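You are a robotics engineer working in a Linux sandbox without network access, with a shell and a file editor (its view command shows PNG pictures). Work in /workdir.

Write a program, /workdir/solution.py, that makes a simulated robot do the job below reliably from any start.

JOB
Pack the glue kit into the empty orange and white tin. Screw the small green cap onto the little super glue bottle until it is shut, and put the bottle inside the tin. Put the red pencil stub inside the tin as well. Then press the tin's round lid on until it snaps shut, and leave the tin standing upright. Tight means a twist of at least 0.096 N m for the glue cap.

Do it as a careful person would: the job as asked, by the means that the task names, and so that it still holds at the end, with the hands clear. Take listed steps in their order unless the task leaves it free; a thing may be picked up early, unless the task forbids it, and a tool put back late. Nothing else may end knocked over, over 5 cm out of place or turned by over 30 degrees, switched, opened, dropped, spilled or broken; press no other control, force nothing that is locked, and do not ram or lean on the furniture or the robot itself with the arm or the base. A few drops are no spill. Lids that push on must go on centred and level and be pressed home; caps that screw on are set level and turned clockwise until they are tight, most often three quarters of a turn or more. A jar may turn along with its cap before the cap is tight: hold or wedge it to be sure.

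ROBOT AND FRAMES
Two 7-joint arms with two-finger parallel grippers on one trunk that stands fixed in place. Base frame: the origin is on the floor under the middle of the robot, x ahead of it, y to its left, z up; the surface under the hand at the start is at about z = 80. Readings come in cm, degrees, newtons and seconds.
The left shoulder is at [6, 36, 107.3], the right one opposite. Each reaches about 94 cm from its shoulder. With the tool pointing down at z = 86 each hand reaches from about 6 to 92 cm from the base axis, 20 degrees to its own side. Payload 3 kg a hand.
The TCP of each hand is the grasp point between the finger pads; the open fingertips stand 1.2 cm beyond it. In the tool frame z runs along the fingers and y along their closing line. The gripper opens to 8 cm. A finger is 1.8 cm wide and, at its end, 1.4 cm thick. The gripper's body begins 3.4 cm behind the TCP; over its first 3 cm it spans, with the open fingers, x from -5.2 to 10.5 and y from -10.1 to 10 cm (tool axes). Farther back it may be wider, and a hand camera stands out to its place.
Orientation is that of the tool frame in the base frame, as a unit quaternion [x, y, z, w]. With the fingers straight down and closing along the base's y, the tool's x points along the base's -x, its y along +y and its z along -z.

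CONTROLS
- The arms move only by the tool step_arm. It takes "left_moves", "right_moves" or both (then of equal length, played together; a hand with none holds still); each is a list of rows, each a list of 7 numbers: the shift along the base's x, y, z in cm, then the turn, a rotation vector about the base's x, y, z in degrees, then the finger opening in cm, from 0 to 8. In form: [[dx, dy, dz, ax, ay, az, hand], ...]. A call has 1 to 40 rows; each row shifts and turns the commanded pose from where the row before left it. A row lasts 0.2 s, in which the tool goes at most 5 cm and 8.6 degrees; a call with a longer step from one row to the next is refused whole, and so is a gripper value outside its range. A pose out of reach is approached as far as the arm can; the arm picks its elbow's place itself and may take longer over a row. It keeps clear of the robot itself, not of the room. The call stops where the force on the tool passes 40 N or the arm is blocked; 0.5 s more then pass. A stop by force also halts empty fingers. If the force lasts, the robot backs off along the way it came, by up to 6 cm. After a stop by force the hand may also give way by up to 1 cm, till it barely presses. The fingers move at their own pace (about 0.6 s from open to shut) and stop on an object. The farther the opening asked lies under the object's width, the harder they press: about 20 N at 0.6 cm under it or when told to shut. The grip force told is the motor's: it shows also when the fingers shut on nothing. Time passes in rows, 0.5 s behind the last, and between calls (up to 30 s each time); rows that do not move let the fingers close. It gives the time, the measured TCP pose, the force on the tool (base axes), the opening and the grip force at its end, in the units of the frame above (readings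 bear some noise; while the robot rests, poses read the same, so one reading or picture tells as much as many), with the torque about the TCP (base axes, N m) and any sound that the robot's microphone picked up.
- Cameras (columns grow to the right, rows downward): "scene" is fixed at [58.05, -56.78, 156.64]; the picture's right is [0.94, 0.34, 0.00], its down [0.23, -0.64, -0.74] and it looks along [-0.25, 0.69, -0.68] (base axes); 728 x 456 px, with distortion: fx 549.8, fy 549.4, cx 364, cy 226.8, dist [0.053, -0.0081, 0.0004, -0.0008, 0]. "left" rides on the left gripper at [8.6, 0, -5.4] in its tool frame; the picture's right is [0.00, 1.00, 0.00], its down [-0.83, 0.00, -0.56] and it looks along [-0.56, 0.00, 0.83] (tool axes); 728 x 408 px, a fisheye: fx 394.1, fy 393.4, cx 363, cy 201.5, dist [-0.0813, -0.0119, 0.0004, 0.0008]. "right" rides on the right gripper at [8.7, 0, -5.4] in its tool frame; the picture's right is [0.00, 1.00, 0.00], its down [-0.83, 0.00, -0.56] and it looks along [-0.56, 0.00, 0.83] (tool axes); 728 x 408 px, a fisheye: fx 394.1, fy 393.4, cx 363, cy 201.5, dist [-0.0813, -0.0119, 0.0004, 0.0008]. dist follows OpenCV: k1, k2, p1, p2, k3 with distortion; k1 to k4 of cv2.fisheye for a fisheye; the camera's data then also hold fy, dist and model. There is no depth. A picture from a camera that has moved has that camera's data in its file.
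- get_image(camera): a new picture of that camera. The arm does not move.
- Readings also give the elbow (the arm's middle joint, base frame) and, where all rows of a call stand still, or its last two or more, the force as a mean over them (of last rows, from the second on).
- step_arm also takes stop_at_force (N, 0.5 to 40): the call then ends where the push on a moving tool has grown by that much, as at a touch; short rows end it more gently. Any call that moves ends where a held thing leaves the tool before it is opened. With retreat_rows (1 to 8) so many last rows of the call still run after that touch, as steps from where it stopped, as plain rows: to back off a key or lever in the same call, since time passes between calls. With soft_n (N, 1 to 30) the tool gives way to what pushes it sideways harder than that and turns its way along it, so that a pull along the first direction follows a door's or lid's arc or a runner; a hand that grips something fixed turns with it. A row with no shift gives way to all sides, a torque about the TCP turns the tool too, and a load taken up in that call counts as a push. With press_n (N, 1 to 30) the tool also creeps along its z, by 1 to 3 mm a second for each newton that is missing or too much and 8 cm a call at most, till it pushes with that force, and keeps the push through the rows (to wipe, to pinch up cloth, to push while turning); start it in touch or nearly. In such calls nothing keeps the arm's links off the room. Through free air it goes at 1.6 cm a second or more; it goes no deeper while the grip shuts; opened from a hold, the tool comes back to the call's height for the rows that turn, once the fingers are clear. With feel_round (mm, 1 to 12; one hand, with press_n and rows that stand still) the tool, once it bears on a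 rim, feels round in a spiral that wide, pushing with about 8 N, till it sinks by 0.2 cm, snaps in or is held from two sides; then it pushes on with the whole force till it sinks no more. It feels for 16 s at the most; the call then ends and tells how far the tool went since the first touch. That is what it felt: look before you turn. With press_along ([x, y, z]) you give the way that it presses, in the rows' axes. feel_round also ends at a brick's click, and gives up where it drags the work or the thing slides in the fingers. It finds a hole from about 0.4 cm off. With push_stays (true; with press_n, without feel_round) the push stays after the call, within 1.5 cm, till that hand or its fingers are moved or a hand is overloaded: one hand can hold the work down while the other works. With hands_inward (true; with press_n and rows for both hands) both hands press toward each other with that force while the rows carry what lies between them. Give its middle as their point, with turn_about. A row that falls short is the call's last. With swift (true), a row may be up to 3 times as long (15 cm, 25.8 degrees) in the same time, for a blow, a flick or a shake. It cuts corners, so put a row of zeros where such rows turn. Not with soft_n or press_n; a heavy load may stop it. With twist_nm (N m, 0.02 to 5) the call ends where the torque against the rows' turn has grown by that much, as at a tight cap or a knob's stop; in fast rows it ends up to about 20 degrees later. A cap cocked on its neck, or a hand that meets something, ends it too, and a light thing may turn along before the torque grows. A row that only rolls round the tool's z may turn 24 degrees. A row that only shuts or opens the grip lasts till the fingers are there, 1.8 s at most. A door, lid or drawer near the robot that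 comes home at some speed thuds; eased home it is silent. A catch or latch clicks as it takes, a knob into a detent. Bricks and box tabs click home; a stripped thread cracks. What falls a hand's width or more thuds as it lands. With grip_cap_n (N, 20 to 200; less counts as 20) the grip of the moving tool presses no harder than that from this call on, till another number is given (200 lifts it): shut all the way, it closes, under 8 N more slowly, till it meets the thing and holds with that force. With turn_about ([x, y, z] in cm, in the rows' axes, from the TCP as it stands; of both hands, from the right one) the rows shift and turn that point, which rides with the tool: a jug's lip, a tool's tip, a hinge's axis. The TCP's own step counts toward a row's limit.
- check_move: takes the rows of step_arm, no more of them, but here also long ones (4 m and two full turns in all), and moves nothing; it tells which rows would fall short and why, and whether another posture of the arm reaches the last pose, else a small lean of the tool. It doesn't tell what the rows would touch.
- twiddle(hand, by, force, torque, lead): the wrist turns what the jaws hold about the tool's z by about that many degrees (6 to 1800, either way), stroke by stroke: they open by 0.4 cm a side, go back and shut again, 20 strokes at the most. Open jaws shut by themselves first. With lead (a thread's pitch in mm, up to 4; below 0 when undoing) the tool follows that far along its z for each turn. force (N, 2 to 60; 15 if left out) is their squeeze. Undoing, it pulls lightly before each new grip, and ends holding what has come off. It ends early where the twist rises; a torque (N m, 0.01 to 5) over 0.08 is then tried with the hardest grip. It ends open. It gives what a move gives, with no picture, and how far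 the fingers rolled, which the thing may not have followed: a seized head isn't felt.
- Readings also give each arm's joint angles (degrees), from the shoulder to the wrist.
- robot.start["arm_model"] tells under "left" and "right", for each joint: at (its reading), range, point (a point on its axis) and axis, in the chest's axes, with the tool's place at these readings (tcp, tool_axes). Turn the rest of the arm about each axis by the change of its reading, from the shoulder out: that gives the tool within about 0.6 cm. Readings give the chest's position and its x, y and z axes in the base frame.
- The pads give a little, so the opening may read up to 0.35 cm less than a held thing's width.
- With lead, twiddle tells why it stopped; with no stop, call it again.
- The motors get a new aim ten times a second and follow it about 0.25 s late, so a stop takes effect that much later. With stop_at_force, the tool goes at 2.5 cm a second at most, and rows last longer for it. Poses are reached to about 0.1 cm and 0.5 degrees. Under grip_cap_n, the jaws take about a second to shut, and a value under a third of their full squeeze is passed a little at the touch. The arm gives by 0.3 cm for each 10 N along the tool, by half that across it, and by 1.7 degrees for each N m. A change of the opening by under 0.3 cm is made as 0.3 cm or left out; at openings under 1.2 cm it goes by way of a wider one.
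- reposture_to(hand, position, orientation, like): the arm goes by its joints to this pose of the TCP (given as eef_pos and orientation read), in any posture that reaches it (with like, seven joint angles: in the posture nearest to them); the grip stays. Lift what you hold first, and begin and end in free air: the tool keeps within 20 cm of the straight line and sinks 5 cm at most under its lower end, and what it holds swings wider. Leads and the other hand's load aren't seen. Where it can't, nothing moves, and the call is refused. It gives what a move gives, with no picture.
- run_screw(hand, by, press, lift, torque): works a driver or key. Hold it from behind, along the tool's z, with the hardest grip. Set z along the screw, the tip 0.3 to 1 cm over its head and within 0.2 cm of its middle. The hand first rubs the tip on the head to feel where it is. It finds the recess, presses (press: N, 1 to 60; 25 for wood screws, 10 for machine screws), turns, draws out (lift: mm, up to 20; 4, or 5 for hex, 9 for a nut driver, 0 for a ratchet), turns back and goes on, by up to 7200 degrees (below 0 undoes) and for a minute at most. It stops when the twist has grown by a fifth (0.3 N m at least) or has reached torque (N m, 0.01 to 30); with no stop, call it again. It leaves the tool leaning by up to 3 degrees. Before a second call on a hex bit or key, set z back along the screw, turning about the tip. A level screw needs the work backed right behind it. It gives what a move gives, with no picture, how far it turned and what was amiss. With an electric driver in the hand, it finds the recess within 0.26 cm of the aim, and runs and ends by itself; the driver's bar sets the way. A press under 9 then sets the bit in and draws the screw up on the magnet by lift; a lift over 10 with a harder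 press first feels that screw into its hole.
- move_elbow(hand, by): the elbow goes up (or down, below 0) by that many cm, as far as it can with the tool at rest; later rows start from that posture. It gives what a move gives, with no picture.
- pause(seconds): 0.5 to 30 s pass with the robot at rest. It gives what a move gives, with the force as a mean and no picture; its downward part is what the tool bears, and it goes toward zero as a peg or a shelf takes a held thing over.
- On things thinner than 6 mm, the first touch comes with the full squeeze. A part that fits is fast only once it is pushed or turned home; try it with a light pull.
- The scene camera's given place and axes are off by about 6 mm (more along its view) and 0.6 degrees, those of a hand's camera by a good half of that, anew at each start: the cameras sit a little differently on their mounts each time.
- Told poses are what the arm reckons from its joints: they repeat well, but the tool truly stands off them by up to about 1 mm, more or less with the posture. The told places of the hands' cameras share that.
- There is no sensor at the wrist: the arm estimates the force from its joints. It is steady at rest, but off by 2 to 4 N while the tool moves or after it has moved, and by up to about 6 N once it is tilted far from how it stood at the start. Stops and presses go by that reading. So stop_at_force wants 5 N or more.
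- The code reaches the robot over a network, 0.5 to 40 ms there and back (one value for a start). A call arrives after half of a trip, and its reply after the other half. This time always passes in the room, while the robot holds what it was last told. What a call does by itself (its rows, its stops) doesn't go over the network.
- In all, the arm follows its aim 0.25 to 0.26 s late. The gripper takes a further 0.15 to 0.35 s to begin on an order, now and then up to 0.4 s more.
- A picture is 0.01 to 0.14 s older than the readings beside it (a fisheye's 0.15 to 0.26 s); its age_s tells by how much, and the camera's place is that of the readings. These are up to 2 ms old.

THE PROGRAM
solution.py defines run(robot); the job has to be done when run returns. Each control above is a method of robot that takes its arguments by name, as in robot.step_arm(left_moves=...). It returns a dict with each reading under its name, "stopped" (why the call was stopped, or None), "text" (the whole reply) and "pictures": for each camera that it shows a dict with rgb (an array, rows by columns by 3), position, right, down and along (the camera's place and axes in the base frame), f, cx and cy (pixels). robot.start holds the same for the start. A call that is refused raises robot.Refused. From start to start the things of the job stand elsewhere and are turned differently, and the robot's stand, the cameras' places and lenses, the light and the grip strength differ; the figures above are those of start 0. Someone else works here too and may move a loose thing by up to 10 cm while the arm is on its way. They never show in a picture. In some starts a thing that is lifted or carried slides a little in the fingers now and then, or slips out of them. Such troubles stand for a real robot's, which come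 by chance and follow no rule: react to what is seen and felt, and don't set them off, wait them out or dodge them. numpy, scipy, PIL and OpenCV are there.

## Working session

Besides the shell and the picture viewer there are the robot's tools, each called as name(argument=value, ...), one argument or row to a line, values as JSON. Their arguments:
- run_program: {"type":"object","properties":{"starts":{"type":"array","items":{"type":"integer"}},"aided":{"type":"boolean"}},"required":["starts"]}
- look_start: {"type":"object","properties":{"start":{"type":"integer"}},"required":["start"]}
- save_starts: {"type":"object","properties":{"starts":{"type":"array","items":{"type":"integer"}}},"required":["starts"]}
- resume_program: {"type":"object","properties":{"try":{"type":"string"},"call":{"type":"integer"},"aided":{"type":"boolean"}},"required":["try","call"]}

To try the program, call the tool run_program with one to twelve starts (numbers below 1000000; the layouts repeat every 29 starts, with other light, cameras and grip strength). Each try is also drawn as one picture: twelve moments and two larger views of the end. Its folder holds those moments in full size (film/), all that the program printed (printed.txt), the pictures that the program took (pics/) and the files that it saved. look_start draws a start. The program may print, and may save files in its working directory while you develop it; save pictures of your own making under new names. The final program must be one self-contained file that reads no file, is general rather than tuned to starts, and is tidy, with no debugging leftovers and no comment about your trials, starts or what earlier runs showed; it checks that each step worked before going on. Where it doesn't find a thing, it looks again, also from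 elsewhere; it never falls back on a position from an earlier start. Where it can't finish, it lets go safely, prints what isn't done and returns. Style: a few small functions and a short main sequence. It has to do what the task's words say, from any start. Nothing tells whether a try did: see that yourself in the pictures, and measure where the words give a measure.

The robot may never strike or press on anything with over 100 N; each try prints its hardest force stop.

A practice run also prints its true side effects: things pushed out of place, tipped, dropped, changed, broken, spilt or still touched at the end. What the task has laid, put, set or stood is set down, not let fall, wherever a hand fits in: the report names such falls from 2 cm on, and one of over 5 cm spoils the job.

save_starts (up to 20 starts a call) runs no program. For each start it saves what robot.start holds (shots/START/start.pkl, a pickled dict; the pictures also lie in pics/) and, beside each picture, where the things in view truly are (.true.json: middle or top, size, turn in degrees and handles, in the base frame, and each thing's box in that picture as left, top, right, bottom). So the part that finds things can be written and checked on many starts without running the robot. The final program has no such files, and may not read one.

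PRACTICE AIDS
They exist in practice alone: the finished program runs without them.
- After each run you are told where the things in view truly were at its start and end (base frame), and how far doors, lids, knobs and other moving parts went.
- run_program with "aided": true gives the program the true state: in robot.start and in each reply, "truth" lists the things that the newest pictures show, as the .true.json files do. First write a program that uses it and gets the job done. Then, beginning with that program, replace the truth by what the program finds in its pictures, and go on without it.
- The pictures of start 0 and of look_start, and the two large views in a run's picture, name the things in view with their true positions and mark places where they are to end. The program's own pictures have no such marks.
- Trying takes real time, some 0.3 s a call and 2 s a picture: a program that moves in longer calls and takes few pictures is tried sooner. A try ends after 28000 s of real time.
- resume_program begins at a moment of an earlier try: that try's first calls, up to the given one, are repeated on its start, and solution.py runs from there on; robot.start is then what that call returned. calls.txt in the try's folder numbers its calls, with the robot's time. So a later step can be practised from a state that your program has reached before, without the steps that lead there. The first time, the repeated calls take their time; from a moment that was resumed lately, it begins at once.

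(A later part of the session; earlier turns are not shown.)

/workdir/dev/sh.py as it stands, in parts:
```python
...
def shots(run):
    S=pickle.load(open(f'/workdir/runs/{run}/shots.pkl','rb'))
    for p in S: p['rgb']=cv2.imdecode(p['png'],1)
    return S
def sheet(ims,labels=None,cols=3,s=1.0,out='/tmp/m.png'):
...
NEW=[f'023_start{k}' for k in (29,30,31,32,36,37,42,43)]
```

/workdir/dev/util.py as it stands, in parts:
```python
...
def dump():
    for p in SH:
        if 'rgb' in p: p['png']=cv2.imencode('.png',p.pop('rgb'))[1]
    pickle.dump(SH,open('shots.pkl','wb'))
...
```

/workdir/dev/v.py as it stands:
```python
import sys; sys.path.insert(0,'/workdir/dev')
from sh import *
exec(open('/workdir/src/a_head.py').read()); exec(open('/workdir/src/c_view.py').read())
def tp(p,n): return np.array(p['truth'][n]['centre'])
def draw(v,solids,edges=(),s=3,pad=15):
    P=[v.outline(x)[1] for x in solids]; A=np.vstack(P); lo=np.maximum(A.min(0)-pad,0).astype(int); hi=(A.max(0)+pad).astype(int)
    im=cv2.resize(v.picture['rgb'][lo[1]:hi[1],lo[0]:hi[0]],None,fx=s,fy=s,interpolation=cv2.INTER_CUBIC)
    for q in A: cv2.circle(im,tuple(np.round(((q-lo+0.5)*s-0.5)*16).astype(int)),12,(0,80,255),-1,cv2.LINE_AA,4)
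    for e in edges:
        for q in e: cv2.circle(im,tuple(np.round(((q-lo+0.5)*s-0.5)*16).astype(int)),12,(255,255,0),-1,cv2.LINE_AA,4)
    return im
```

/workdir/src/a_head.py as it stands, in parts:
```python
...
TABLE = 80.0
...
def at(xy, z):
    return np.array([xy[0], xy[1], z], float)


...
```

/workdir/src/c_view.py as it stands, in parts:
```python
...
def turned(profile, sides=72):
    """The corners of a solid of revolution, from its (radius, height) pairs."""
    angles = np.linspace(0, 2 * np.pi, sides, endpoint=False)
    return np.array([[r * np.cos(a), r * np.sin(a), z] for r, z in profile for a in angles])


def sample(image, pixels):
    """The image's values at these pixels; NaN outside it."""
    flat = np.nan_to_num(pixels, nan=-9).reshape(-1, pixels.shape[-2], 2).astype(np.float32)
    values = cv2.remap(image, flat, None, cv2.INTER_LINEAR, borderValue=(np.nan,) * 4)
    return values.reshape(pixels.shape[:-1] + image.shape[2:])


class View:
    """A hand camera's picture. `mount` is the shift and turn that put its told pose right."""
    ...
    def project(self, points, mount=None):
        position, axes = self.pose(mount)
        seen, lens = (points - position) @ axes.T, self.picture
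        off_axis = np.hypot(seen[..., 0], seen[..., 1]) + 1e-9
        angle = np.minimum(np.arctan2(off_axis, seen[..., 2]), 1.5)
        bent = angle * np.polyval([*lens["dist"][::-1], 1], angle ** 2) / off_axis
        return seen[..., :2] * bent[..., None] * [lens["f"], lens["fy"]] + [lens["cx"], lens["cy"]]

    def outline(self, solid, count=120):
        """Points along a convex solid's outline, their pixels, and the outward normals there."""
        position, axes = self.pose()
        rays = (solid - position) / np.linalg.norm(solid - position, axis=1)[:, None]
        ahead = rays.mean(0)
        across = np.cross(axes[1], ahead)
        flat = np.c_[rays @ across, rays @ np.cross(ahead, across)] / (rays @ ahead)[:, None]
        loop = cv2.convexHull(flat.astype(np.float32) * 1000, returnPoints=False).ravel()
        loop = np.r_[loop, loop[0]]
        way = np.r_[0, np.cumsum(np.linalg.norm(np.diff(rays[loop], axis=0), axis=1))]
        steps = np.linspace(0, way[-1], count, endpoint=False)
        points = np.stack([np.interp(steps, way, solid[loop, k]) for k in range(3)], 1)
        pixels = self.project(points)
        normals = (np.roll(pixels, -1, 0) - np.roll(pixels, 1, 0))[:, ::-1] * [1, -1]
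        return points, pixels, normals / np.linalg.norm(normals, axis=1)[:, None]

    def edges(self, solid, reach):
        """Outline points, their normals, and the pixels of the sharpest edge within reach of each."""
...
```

```bash
cd /workdir && cat >> src/c_view.py <<'E'

    def contrast(self, solid, mask, shifts):
        """For each shift of the solid, how much more of the mask lies inside its outline than outside."""
        points, _, normals = self.outline(solid, 48)
        pixels = self.project(points + shifts[:, None])
        return np.nan_to_num(sample(mask, pixels - 2.5 * normals) - sample(mask, pixels + 2.5 * normals)).mean(1)

    def search(self, solid, mask, span, directions=np.eye(3)[:2]):
        """The shift, up to `span` along the directions, at which the solid suits the mask best, and its contrast."""
        best = np.zeros(3)
        for reach, count in ((span, 31), (span / 10, 9)):
            steps = np.meshgrid(*[np.linspace(-reach, reach, count)] * len(directions))
            shifts = best + np.stack(steps, -1).reshape(-1, len(directions)) @ directions
            scores = self.contrast(solid, mask, shifts)
            best = shifts[np.argmax(scores)]
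        return best, scores.max()


def misses(view, found, points, mount=None):
    """How far the points lie off the edges found for them, in pixels."""
    _, normals, pixels = found
    return ((view.project(points, mount) - pixels) * normals).sum(1)


def fit(views, solids, place, frame=Rotation.identity(), freedom=(1, 1, 0, 0, 0)):
    """Fits a thing's outlines to the edges in the views, from a close guess of its place and frame.

    `freedom` is how far it may be expected to lie off along the frame's axes, and to lean about the first two.
    Gives the place, the frame and the share of the outlines that lies on an edge.
    """
    def moved(change):
        change = change * freedom
        return place + frame.apply(change[:3]), frame * Rotation.from_rotvec([*change[3:], 0], degrees=True)

    def residuals(change):
        origin, turn = moved(change)
        parts = [misses(view, found, turn.apply(own) + origin) for view, found, own in sightings]
        return np.concatenate([*parts, 3 * change])

    change = np.zeros(5)
    for reach in (3.5, 2.0):
        origin, turn = moved(change)
        sightings = [(view, view.edges(turn.apply(solid) + origin, reach)) for view in views for solid in solids]
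        sightings = [(view, found, turn.inv().apply(found[0] - origin)) for view, found in sightings if len(found[0])]
        change = least_squares(residuals, change, loss="cauchy", f_scale=0.6).x
    return *moved(change), np.sum(abs(residuals(change)[:-5]) < 0.8) / (OUTLINE * len(views) * len(solids))


def calibrate(views, solid, places):
    """Corrects the views' common mount so that they agree on one place of the solid; gives the worst miss."""
    def residuals(x):
        parts = [misses(view, found, found[0] - place + [*x[6:], TABLE], x[:6])
                 for view, found, place in zip(views, sightings, places)]
        return np.concatenate([*parts, x[:6] * 5])

    x = np.r_[views[0].mount, np.mean(places, 0)[:2]]
    sightings = [view.edges(solid + place, 3.0) for view, place in zip(views, places)]
    for loss in ("soft_l1", "cauchy"):
        x = least_squares(residuals, x, loss=loss, f_scale=0.6).x
    views[0].mount[:] = x[:6]
    return [np.median(abs(misses(view, found, found[0] - place + [*x[6:], TABLE]))) for view, found, place in zip(views, sightings, places)], x[6:]
E
sed -i 's/def outline(self, solid, count=120)/def outline(self, solid, count=OUTLINE)/' src/c_view.py; sed -i 's/^HANDS = /OUTLINE = 120           # points along an outline\nHANDS = /' src/a_head.py
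python3 - <<'E'
s=open('/workdir/src/c_view.py').read()
s=s.replace("""        parts = [misses(view, found, found[0] - place + [*x[6:], TABLE], x[:6])
                 for view, found, place in zip(views, sightings, places)]
        return np.concatenate([*parts, x[:6] * 5])
""","""        parts = [misses(view, found, found[0] - place + [*x[6:], TABLE], x[:6])
                 for view, found, place in zip(views, sightings, places)]
        return np.concatenate([*parts, np.tile(x[:6] / [0.45, 0.45, 0.45, 0.3, 0.3, 0.3] * 0.25, 40)])
""")
open('/workdir/src/c_view.py','w').write(s)
E
cat > dev/t2.py <<'E'
from v import *
CAP=turned([(.81,0),(.81,2.71),(.77,2.75)])
DOT=turned([(1.75,0.3)])
green=lambda v:np.clip(-v.hue*2,0,1)
MM={}
for r in NEW:
    S=shots(r); MM[r]={}
    P=[p for p in S if p['tag']=='cap']
    m=np.zeros(6); V=[View(p,m) for p in P]; c=tp(P[0],'cap'); c[2]=80
    pl=[c+v.search(CAP+c,green(v),2.0)[0] for v in V]
    e,xy=calibrate(V[:3],CAP,pl[:3]); m3=m.copy()
    e3=[np.round(fit([v],[CAP],c+v.search(CAP+c,green(v),1.0)[0])[0]-at(xy,80),2)[:2].tolist() for v in V[3:]]
    m[:]=0; e,xy=calibrate(V,CAP,pl); MM[r]['left']=m.copy()
    print(r[-2:],np.round(m,2),np.round(m3-m,2),np.round(xy-c[:2],2),np.round(max(e),2),e3)
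    P=[p for p in S if p['tag']=='lid']
    if not P: continue
    m=np.zeros(6); V=[View(p,m) for p in P]; c=tp(P[0],'lid'); c[2]=80
    pl=[c+v.search(DOT+c,np.clip(1-v.grey,0,1),2.0)[0] for v in V]
    e,xy=calibrate(V,DOT,pl); MM[r]['right']=m.copy()
    print('   lid',np.round(m,2),np.round(xy-c[:2],2),np.round(e,2))
    if r[-2:] in('30','42'): globals().setdefault('ims',[]).extend([draw(v,[DOT+at(xy,80),turned([(5.25,0),(5.25,.35)])+at(xy,80)],s=2) for v in V])
pickle.dump(MM,open('/tmp/mm.pkl','wb'))
sheet(ims,None,4)
E
cd dev; python3 t2.py
```

```text
29 [ 0.01 -0.3  -0.11  0.25 -0.28 -0.23] [ 0.07  0.08 -0.05 -0.18  0.18  0.01] [-0.01  0.01] 0.25 [[-0.01, 0.02], [0.05, 0.02], [0.08, 0.03]]
   lid [ 0.11  1.28 -0.59  0.03  0.14 -0.49] [0.05 0.16] [0.57 0.4  0.67 0.83]
30 [ 0.09  0.04 -0.07  0.1  -0.12  0.35] [ 0.03  0.11 -0.05 -0.24  0.06  0.1 ] [0.04 0.01] 0.3 [[-0.0, -0.01], [0.04, -0.07], [0.06, -0.07]]
   lid [-0.11 -0.23 -0.7   0.26 -0.05  0.11] [ 0.13 -0.08] [1.24 0.99 1.22 1.25]
31 [-0.38  0.34  0.47 -0.1   0.07  0.06] [ 0.02 -0.02 -0.03  0.09  0.04  0.03] [ 0.03 -0.01] 0.27 [[0.0, -0.01], [0.01, -0.01], [0.01, 0.0]]
   lid [ 0.2   0.24 -0.81  0.28  0.15  0.04] [ 0.  -0.1] [1.16 0.99 1.11 0.65]
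32 [-0.3  -0.32  0.8  -0.09 -0.26 -0.12] [ 0.07 -0.01 -0.04  0.06  0.18  0.02] [0.06 0.01] 0.62 [[-0.02, 0.02], [0.03, 0.03], [0.04, 0.02]]
36 [ 0.03  0.09  0.18  0.14 -0.13  0.17] [ 0.03  0.07 -0.09 -0.14  0.07  0.08] [-0.02 -0.  ] 0.49 [[-0.02, 0.0], [0.02, -0.02], [0.08, -0.02]]
   lid [-0.    0.55 -1.48  0.11  0.1   0.17] [-0.05 -0.08] [0.3  0.36 1.6  0.55]
37 [ 0.5   0.13 -0.67 -0.11 -0.1  -0.1 ] [ 0.   -0.02 -0.03  0.08  0.   -0.04] [0.07 0.06] 0.37 [[0.01, 0.02], [0.01, -0.0], [0.0, 0.01]]
   lid [ 0.32  0.21 -0.32  0.37 -0.08  0.06] [0.13 0.1 ] [1.41 1.09 1.19 1.25]
42 [-0.09  0.66 -0.1  -0.07 -0.39  0.29] [ 0.09 -0.04 -0.09  0.16  0.21  0.06] [-0.04 -0.02] 0.39 [[-0.02, 0.01], [-0.01, 0.04], [-0.0, 0.04]]
   lid [-0.03  0.24 -0.47  0.41  0.05 -0.28] [-0.02  0.01] [1.18 1.14 1.3  1.35]
43 [-0.17  0.08 -1.01  0.26 -0.06  0.02] [ 0.02  0.11  0.   -0.3   0.05  0.11] [ 0.03 -0.02] 0.36 [[-0.01, -0.03], [0.06, -0.0], [0.07, -0.01]]
   lid [-0.07  0.38 -1.08  0.27  0.08 -0.1 ] [-0.07  0.01] [1.02 0.93 3.24 0.31]
```

View /tmp/m.png

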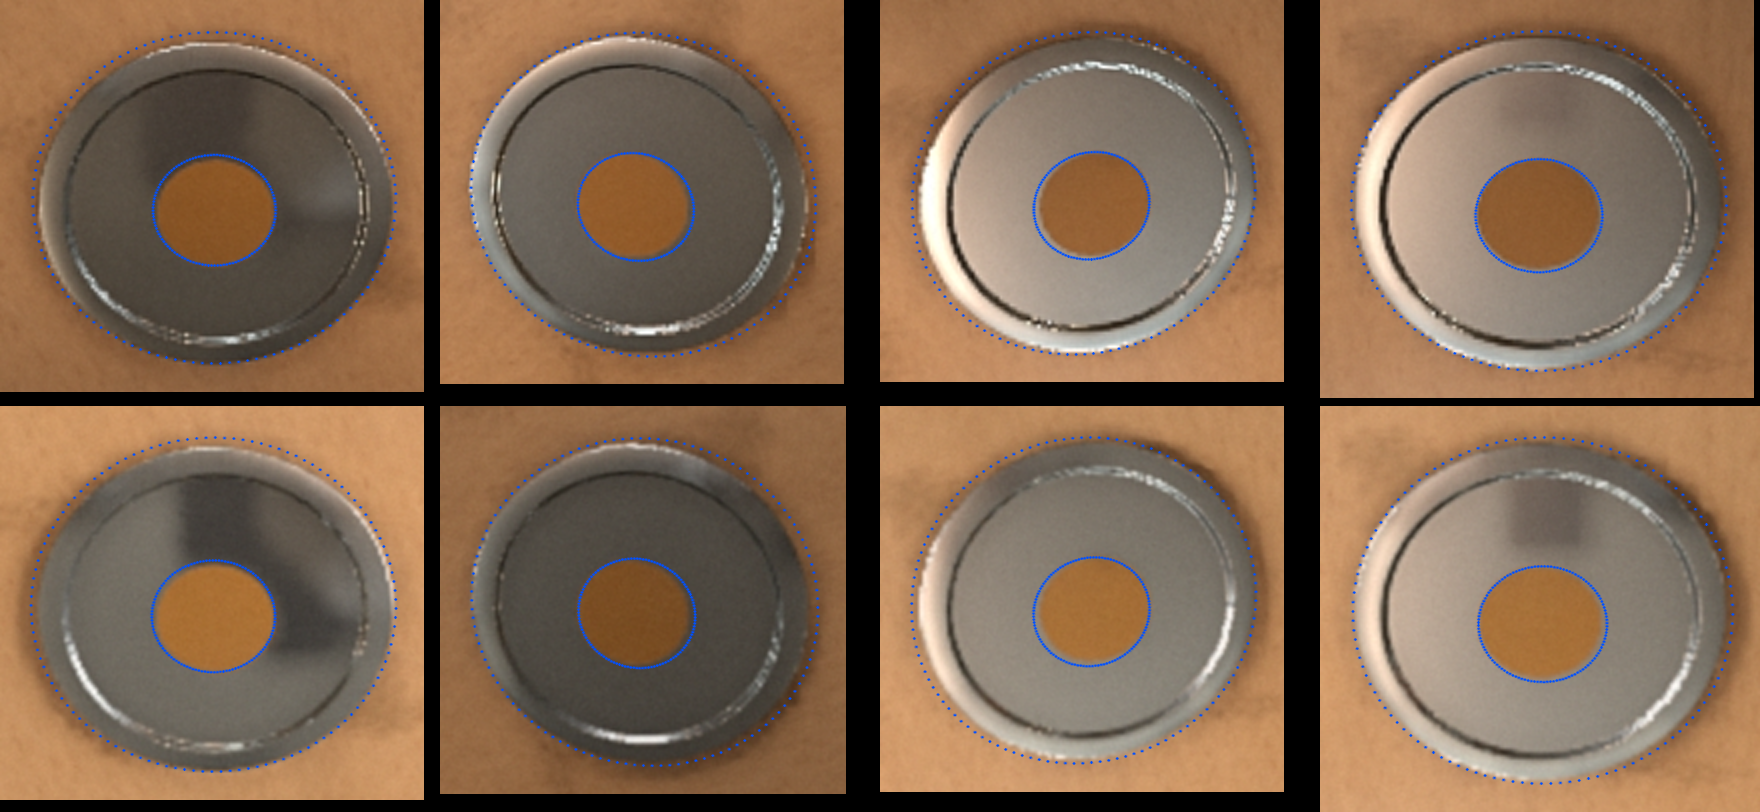

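```bash
cd /workdir; cat src/a_head.py src/b_arms.py src/c_view.py
```

```text
"""Packs the glue kit: caps the glue, stows it and the pencil in the tin, and shuts the tin.

Units are cm, degrees, newtons. A hand's pose is (place, yaw, tilt): at yaw 0 its camera looks
along +x, and a positive tilt swings the fingers that way.
"""
import cv2
import numpy as np
from scipy.optimize import least_squares
from scipy.spatial.transform import Rotation

TABLE = 80.0
FINGER = 1.2            # the fingertips stand this far beyond the TCP
TRAVEL = 97.0           # an empty hand at this height clears everything on the bench
TIN_TOP, TIN_R = TABLE + 11.7, 5.3
LID_H, LID_R = 0.35, 5.25
CAP_H, CAP_R = 2.8, 0.8
CAP_SHUT = 5.35         # height of the shut cap's lower edge over the bottle's foot
BOTTLE_R = 1.3
TIGHT = 0.15            # N m that the cap must bear; the job asks for 0.096
OUTLINE = 120           # points along an outline
HANDS = ("left", "right")
SIDE = {"left": 1, "right": -1}
OTHER = {"left": "right", "right": "left"}
UP = np.array([0.0, 0.0, 1.0])


class Trouble(Exception):
    """A step did not work out and has to be begun again."""


def at(xy, z):
    return np.array([xy[0], xy[1], z], float)


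def heading(yaw):
    return np.array([np.cos(np.radians(yaw)), np.sin(np.radians(yaw))])


def bearing(v):
    return float(np.degrees(np.arctan2(v[1], v[0])))


def near_turn(angle, to):
    """The angle, plus whole turns, that lies nearest to `to`."""
    return to + (angle - to + 180) % 360 - 180


def dist(a, b):
    return float(np.hypot(a[0] - b[0], a[1] - b[1]))


def attitude(yaw, tilt=0.0, roll=0.0):
    return Rotation.from_euler("ZYZ", [yaw, 180 - tilt, roll], degrees=True)


# ---------------------------------------------------------------- the arms

class Arms:
    """The robot's controls, in terms of poses to go to."""

    def __init__(self, robot):
        self.robot = robot
        self.state = robot.start
        self.opening = {hand: 8.0 for hand in HANDS}
        self.shoulder = {hand: np.array(robot.start["arm_model"][hand]["point"][0][:2]) for hand in HANDS}
        self.sounds = ""

    def call(self, control, **args):
        try:
            reply = getattr(self.robot, control)(**args)
        except self.robot.Refused as why:
            raise Trouble(f"the robot refused {control}: {why}")
        self.state = {**self.state, **reply}
        self.sounds += " ".join(line for line in reply["text"].splitlines() if line.startswith("heard"))
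        return reply

    def place(self, hand):
        return np.array(self.state[hand + "_eef_pos"])

    def rotation(self, hand):
        return Rotation.from_quat(self.state[hand + "_orientation"])

    def width(self, hand):
        return self.state[hand + "_grip_width"]

    def outward(self, hand, xy):
        return bearing(np.subtract(xy[:2], self.shoulder[hand]))

    def angles(self, hand):
        """The hand's yaw, counted on through whole turns as its last joint does, and its tilt."""
        _, side, along = self.rotation(hand).as_matrix().T
        yaw = bearing(side) - 90
        tilt = np.degrees(np.arctan2(along[:2] @ heading(yaw), -along[2]))
        by_joint = self.outward(hand, self.place(hand)) + SIDE[hand] * self.state[hand + "_joint angles"][6]
        return near_turn(yaw, by_joint), float(tilt)

    def wrist_yaw(self, hand, xy, yaw):
        """That yaw within the wrist's range at this place, or None."""
        middle = self.outward(hand, xy) - SIDE[hand] * 45
        yaw = near_turn(yaw, middle)
        return yaw if abs(yaw - middle) <= 145 else None

    def reaches(self, hand, xy, margin=0.0):
        return 29 + margin < dist(xy, self.shoulder[hand]) < 77 - margin

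    def rows(self, hand, place, yaw, tilt, count):
        yaw0, tilt0 = self.angles(hand)
        shift, last, rows = (place - self.place(hand)) / count, self.rotation(hand), []
        askew = (attitude(yaw0, tilt0).inv() * last).as_rotvec()
        for share in np.arange(1, count + 1) / count:
            now = attitude(yaw0 + share * (yaw - yaw0), tilt0 + share * (tilt - tilt0))
            now = now * Rotation.from_rotvec(askew * (1 - share))
            rows.append([*shift, *(now * last.inv()).as_rotvec(degrees=True), self.opening[hand]])
            last = now
        return rows

    def play(self, rows, **options):
        """Runs rows for one or both hands; tells whether a stop ended them."""
        for first in range(0, len(next(iter(rows.values()))), 40):
            moves = {hand + "_moves": np.round(part[first:first + 40], 4).tolist() for hand, part in rows.items()}
            if self.call("step_arm", **moves, **options)["stopped"]:
                return True
        return False

    def move_all(self, goals, speed=4.5, **options):
        """Takes each hand in a straight line to its (place, yaw, tilt); None keeps a value."""
        count, full = 1, {}
        for hand, goal in goals.items():
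            now = (self.place(hand), *self.angles(hand))
            full[hand] = place, yaw, tilt = [old if new is None else new for old, new in zip(now, goal)]
            askew = np.degrees((attitude(*now[1:]).inv() * self.rotation(hand)).magnitude())
            way, turn = np.linalg.norm(place - now[0]), np.hypot(yaw - now[1], tilt - now[2]) + askew
            count = max(count, int(np.ceil(way / speed)), int(np.ceil(turn / 7.8)))
        stopped = self.play({hand: self.rows(hand, *goal, count) for hand, goal in full.items()}, **options)
        if not options and (stopped or any(np.linalg.norm(self.place(h) - g[0]) > 1.5 for h, g in full.items())):
            raise Trouble(f"a move ended early: {self.state['stopped']}")
        return stopped

    def move(self, hand, place=None, yaw=None, tilt=None, speed=4.5, **options):
        return self.move_all({hand: (place, yaw, tilt)}, speed, **options)

    def settle(self, hand, place, yaw, within=0.04):
        """Takes out what is left of a move's error, with the hand upright."""
        for _ in range(4):
            if np.linalg.norm(self.place(hand) - place) < within:
                return
            self.move(hand, place, yaw, 0.0, speed=1.0)

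    def rise(self, hand, z, speed=4.5):
        if self.place(hand)[2] < z - 0.3:
            self.move(hand, at(self.place(hand), z), speed=speed)

    def travel(self, hand, place, yaw, tilt=0.0, over=TRAVEL):
        """Up, across at a safe height, and down."""
        self.rise(hand, over)
        self.move(hand, at(place, max(place[2], over)), yaw, tilt)
        if place[2] < over:
            self.move(hand, place, yaw, tilt)

    def touch(self, hand, lowest):
        """Sinks till the hand or its load meets something; tells whether it did."""
        return self.move(hand, at(self.place(hand), lowest), speed=0.15, stop_at_force=5)

    def grip(self, hand, opening):
        self.opening[hand] = opening
        self.play({hand: [[0, 0, 0, 0, 0, 0, opening]]})
        return self.width(hand)

    def holds(self, hand, width):
        return abs(self.width(hand) - width) < 0.3 and self.state[hand + "_grip_force"] > 5

    def roll(self, hand, angle, rate=20.0, **options):
        """Turns the hand about its own axis, clockwise as seen from the wrist."""
        count = int(np.ceil(abs(angle) / rate))
        turn = self.rotation(hand).apply(UP) * angle / count
        return self.play({hand: [[0, 0, 0, *turn, self.opening[hand]]] * count}, **options)

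    def park(self, hand):
        spot = np.array([40.0, SIDE[hand] * 48, 114.0])
        if np.linalg.norm(self.place(hand) - spot) > 1:
            self.rise(hand, TRAVEL + 5)
            self.move(hand, spot, 0.0, 0.0)



# ---------------------------------------------------------------- pictures and outlines

def turned(profile, sides=72):
    """The corners of a solid of revolution, from its (radius, height) pairs."""
    angles = np.linspace(0, 2 * np.pi, sides, endpoint=False)
    return np.array([[r * np.cos(a), r * np.sin(a), z] for r, z in profile for a in angles])


def sample(image, pixels):
    """The image's values at these pixels; NaN outside it."""
    flat = np.nan_to_num(pixels, nan=-9).reshape(-1, pixels.shape[-2], 2).astype(np.float32)
    values = cv2.remap(image, flat, None, cv2.INTER_LINEAR, borderValue=(np.nan,) * 4)
    return values.reshape(pixels.shape[:-1] + image.shape[2:])


class View:
    """A hand camera's picture. `mount` is the shift and turn that put its told pose right."""

    def __init__(self, picture, mount):
        self.picture, self.mount = picture, mount
        self.axes = np.array([picture["right"], picture["down"], picture["along"]])
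        self.rgb = picture["rgb"].astype(np.float32)
        red, green, blue = np.log(cv2.GaussianBlur(self.rgb, (0, 0), 0.8) + 8).transpose(2, 0, 1)
        warmth, hue, light = red - blue, red + blue - 2 * green, (red + green + blue) / 3
        wood = warmth > 0.5 * np.percentile(warmth, 90)
        self.hue = hue - np.median(hue[wood])
        self.grey = np.clip(1 - warmth / np.median(warmth[wood]), -1, 1)
        self.light = light - np.median(light[wood])

    def pose(self, mount=None):
        mount = self.mount if mount is None else mount
        return (self.picture["position"] + mount[:3] @ self.axes,
                Rotation.from_rotvec(mount[3:], degrees=True).as_matrix() @ self.axes)

    def project(self, points, mount=None):
        position, axes = self.pose(mount)
        seen, lens = (points - position) @ axes.T, self.picture
        off_axis = np.hypot(seen[..., 0], seen[..., 1]) + 1e-9
        angle = np.minimum(np.arctan2(off_axis, seen[..., 2]), 1.5)
        bent = angle * np.polyval([*lens["dist"][::-1], 1], angle ** 2) / off_axis
        return seen[..., :2] * bent[..., None] * [lens["f"], lens["fy"]] + [lens["cx"], lens["cy"]]

    def outline(self, solid, count=OUTLINE):
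        """Points along a convex solid's outline, their pixels, and the outward normals there."""
        position, axes = self.pose()
        rays = (solid - position) / np.linalg.norm(solid - position, axis=1)[:, None]
        ahead = rays.mean(0)
        across = np.cross(axes[1], ahead)
        flat = np.c_[rays @ across, rays @ np.cross(ahead, across)] / (rays @ ahead)[:, None]
        loop = cv2.convexHull(flat.astype(np.float32) * 1000, returnPoints=False).ravel()
        loop = np.r_[loop, loop[0]]
        way = np.r_[0, np.cumsum(np.linalg.norm(np.diff(rays[loop], axis=0), axis=1))]
        steps = np.linspace(0, way[-1], count, endpoint=False)
        points = np.stack([np.interp(steps, way, solid[loop, k]) for k in range(3)], 1)
        pixels = self.project(points)
        normals = (np.roll(pixels, -1, 0) - np.roll(pixels, 1, 0))[:, ::-1] * [1, -1]
        return points, pixels, normals / np.linalg.norm(normals, axis=1)[:, None]

    def edges(self, solid, reach):
        """Outline points, their normals, and the pixels of the sharpest edge within reach of each."""
        points, pixels, normals = self.outline(solid)
        offsets = np.arange(-reach - 1.5, reach + 1.6, 0.5)
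        lines = pixels[:, None] + offsets[:, None] * normals[:, None]
        along = normals[:, None, ::-1] * [-1, 1]
        colours = sum(sample(self.rgb, lines + k * along) for k in (-1, 0, 1)) / 3
        steps = np.linalg.norm(colours[:, 4:] - colours[:, :-4], axis=2)
        steps = np.where(np.isnan(steps).any(1)[:, None], 0, steps)
        best = np.argmax(steps[:, 1:-1], 1) + 1
        before, peak, after = (steps[np.arange(len(best)), best + k] for k in (-1, 0, 1))
        found = (peak > 14) & (peak >= before) & (peak >= after)
        shift = offsets[best + 2] + 0.25 * (after - before) / (2 * peak - before - after + 1e-6)
        return points[found], normals[found], (pixels + shift[:, None] * normals)[found]

    def contrast(self, solid, mask, shifts):
        """For each shift of the solid, how much more of the mask lies inside its outline than outside."""
        points, _, normals = self.outline(solid, 48)
        pixels = self.project(points + shifts[:, None])
        return np.nan_to_num(sample(mask, pixels - 2.5 * normals) - sample(mask, pixels + 2.5 * normals)).mean(1)

    def search(self, solid, mask, span, directions=np.eye(3)[:2]):
        """The shift, up to `span` along the directions, at which the solid suits the mask best, and its contrast."""
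        best = np.zeros(3)
        for reach, count in ((span, 31), (span / 10, 9)):
            steps = np.meshgrid(*[np.linspace(-reach, reach, count)] * len(directions))
            shifts = best + np.stack(steps, -1).reshape(-1, len(directions)) @ directions
            scores = self.contrast(solid, mask, shifts)
            best = shifts[np.argmax(scores)]
        return best, scores.max()


def misses(view, found, points, mount=None):
    """How far the points lie off the edges found for them, in pixels."""
    _, normals, pixels = found
    return ((view.project(points, mount) - pixels) * normals).sum(1)


def fit(views, solids, place, frame=Rotation.identity(), freedom=(1, 1, 0, 0, 0)):
    """Fits a thing's outlines to the edges in the views, from a close guess of its place and frame.

    `freedom` is how far it may be expected to lie off along the frame's axes, and to lean about the first two.
    Gives the place, the frame and the share of the outlines that lies on an edge.
    """
    def moved(change):
        change = change * freedom
        return place + frame.apply(change[:3]), frame * Rotation.from_rotvec([*change[3:], 0], degrees=True)

    def residuals(change):
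        origin, turn = moved(change)
        parts = [misses(view, found, turn.apply(own) + origin) for view, found, own in sightings]
        return np.concatenate([*parts, 3 * change])

    change = np.zeros(5)
    for reach in (3.5, 2.0):
        origin, turn = moved(change)
        sightings = [(view, view.edges(turn.apply(solid) + origin, reach)) for view in views for solid in solids]
        sightings = [(view, found, turn.inv().apply(found[0] - origin)) for view, found in sightings if len(found[0])]
        change = least_squares(residuals, change, loss="cauchy", f_scale=0.6).x
    return *moved(change), np.sum(abs(residuals(change)[:-5]) < 0.8) / (OUTLINE * len(views) * len(solids))


def calibrate(views, solid, places):
    """Corrects the views' common mount so that they agree on one place of the solid; gives the worst miss."""
    def residuals(x):
        parts = [misses(view, found, found[0] - place + [*x[6:], TABLE], x[:6])
                 for view, found, place in zip(views, sightings, places)]
        return np.concatenate([*parts, np.tile(x[:6] / [0.45, 0.45, 0.45, 0.3, 0.3, 0.3] * 0.25, 40)])

    x = np.r_[views[0].mount, np.mean(places, 0)[:2]]
    sightings = [view.edges(solid + place, 3.0) for view, place in zip(views, places)]
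    for loss in ("soft_l1", "cauchy"):
        x = least_squares(residuals, x, loss=loss, f_scale=0.6).x
    views[0].mount[:] = x[:6]
    return [np.median(abs(misses(view, found, found[0] - place + [*x[6:], TABLE]))) for view, found, place in zip(views, sightings, places)], x[6:]
```

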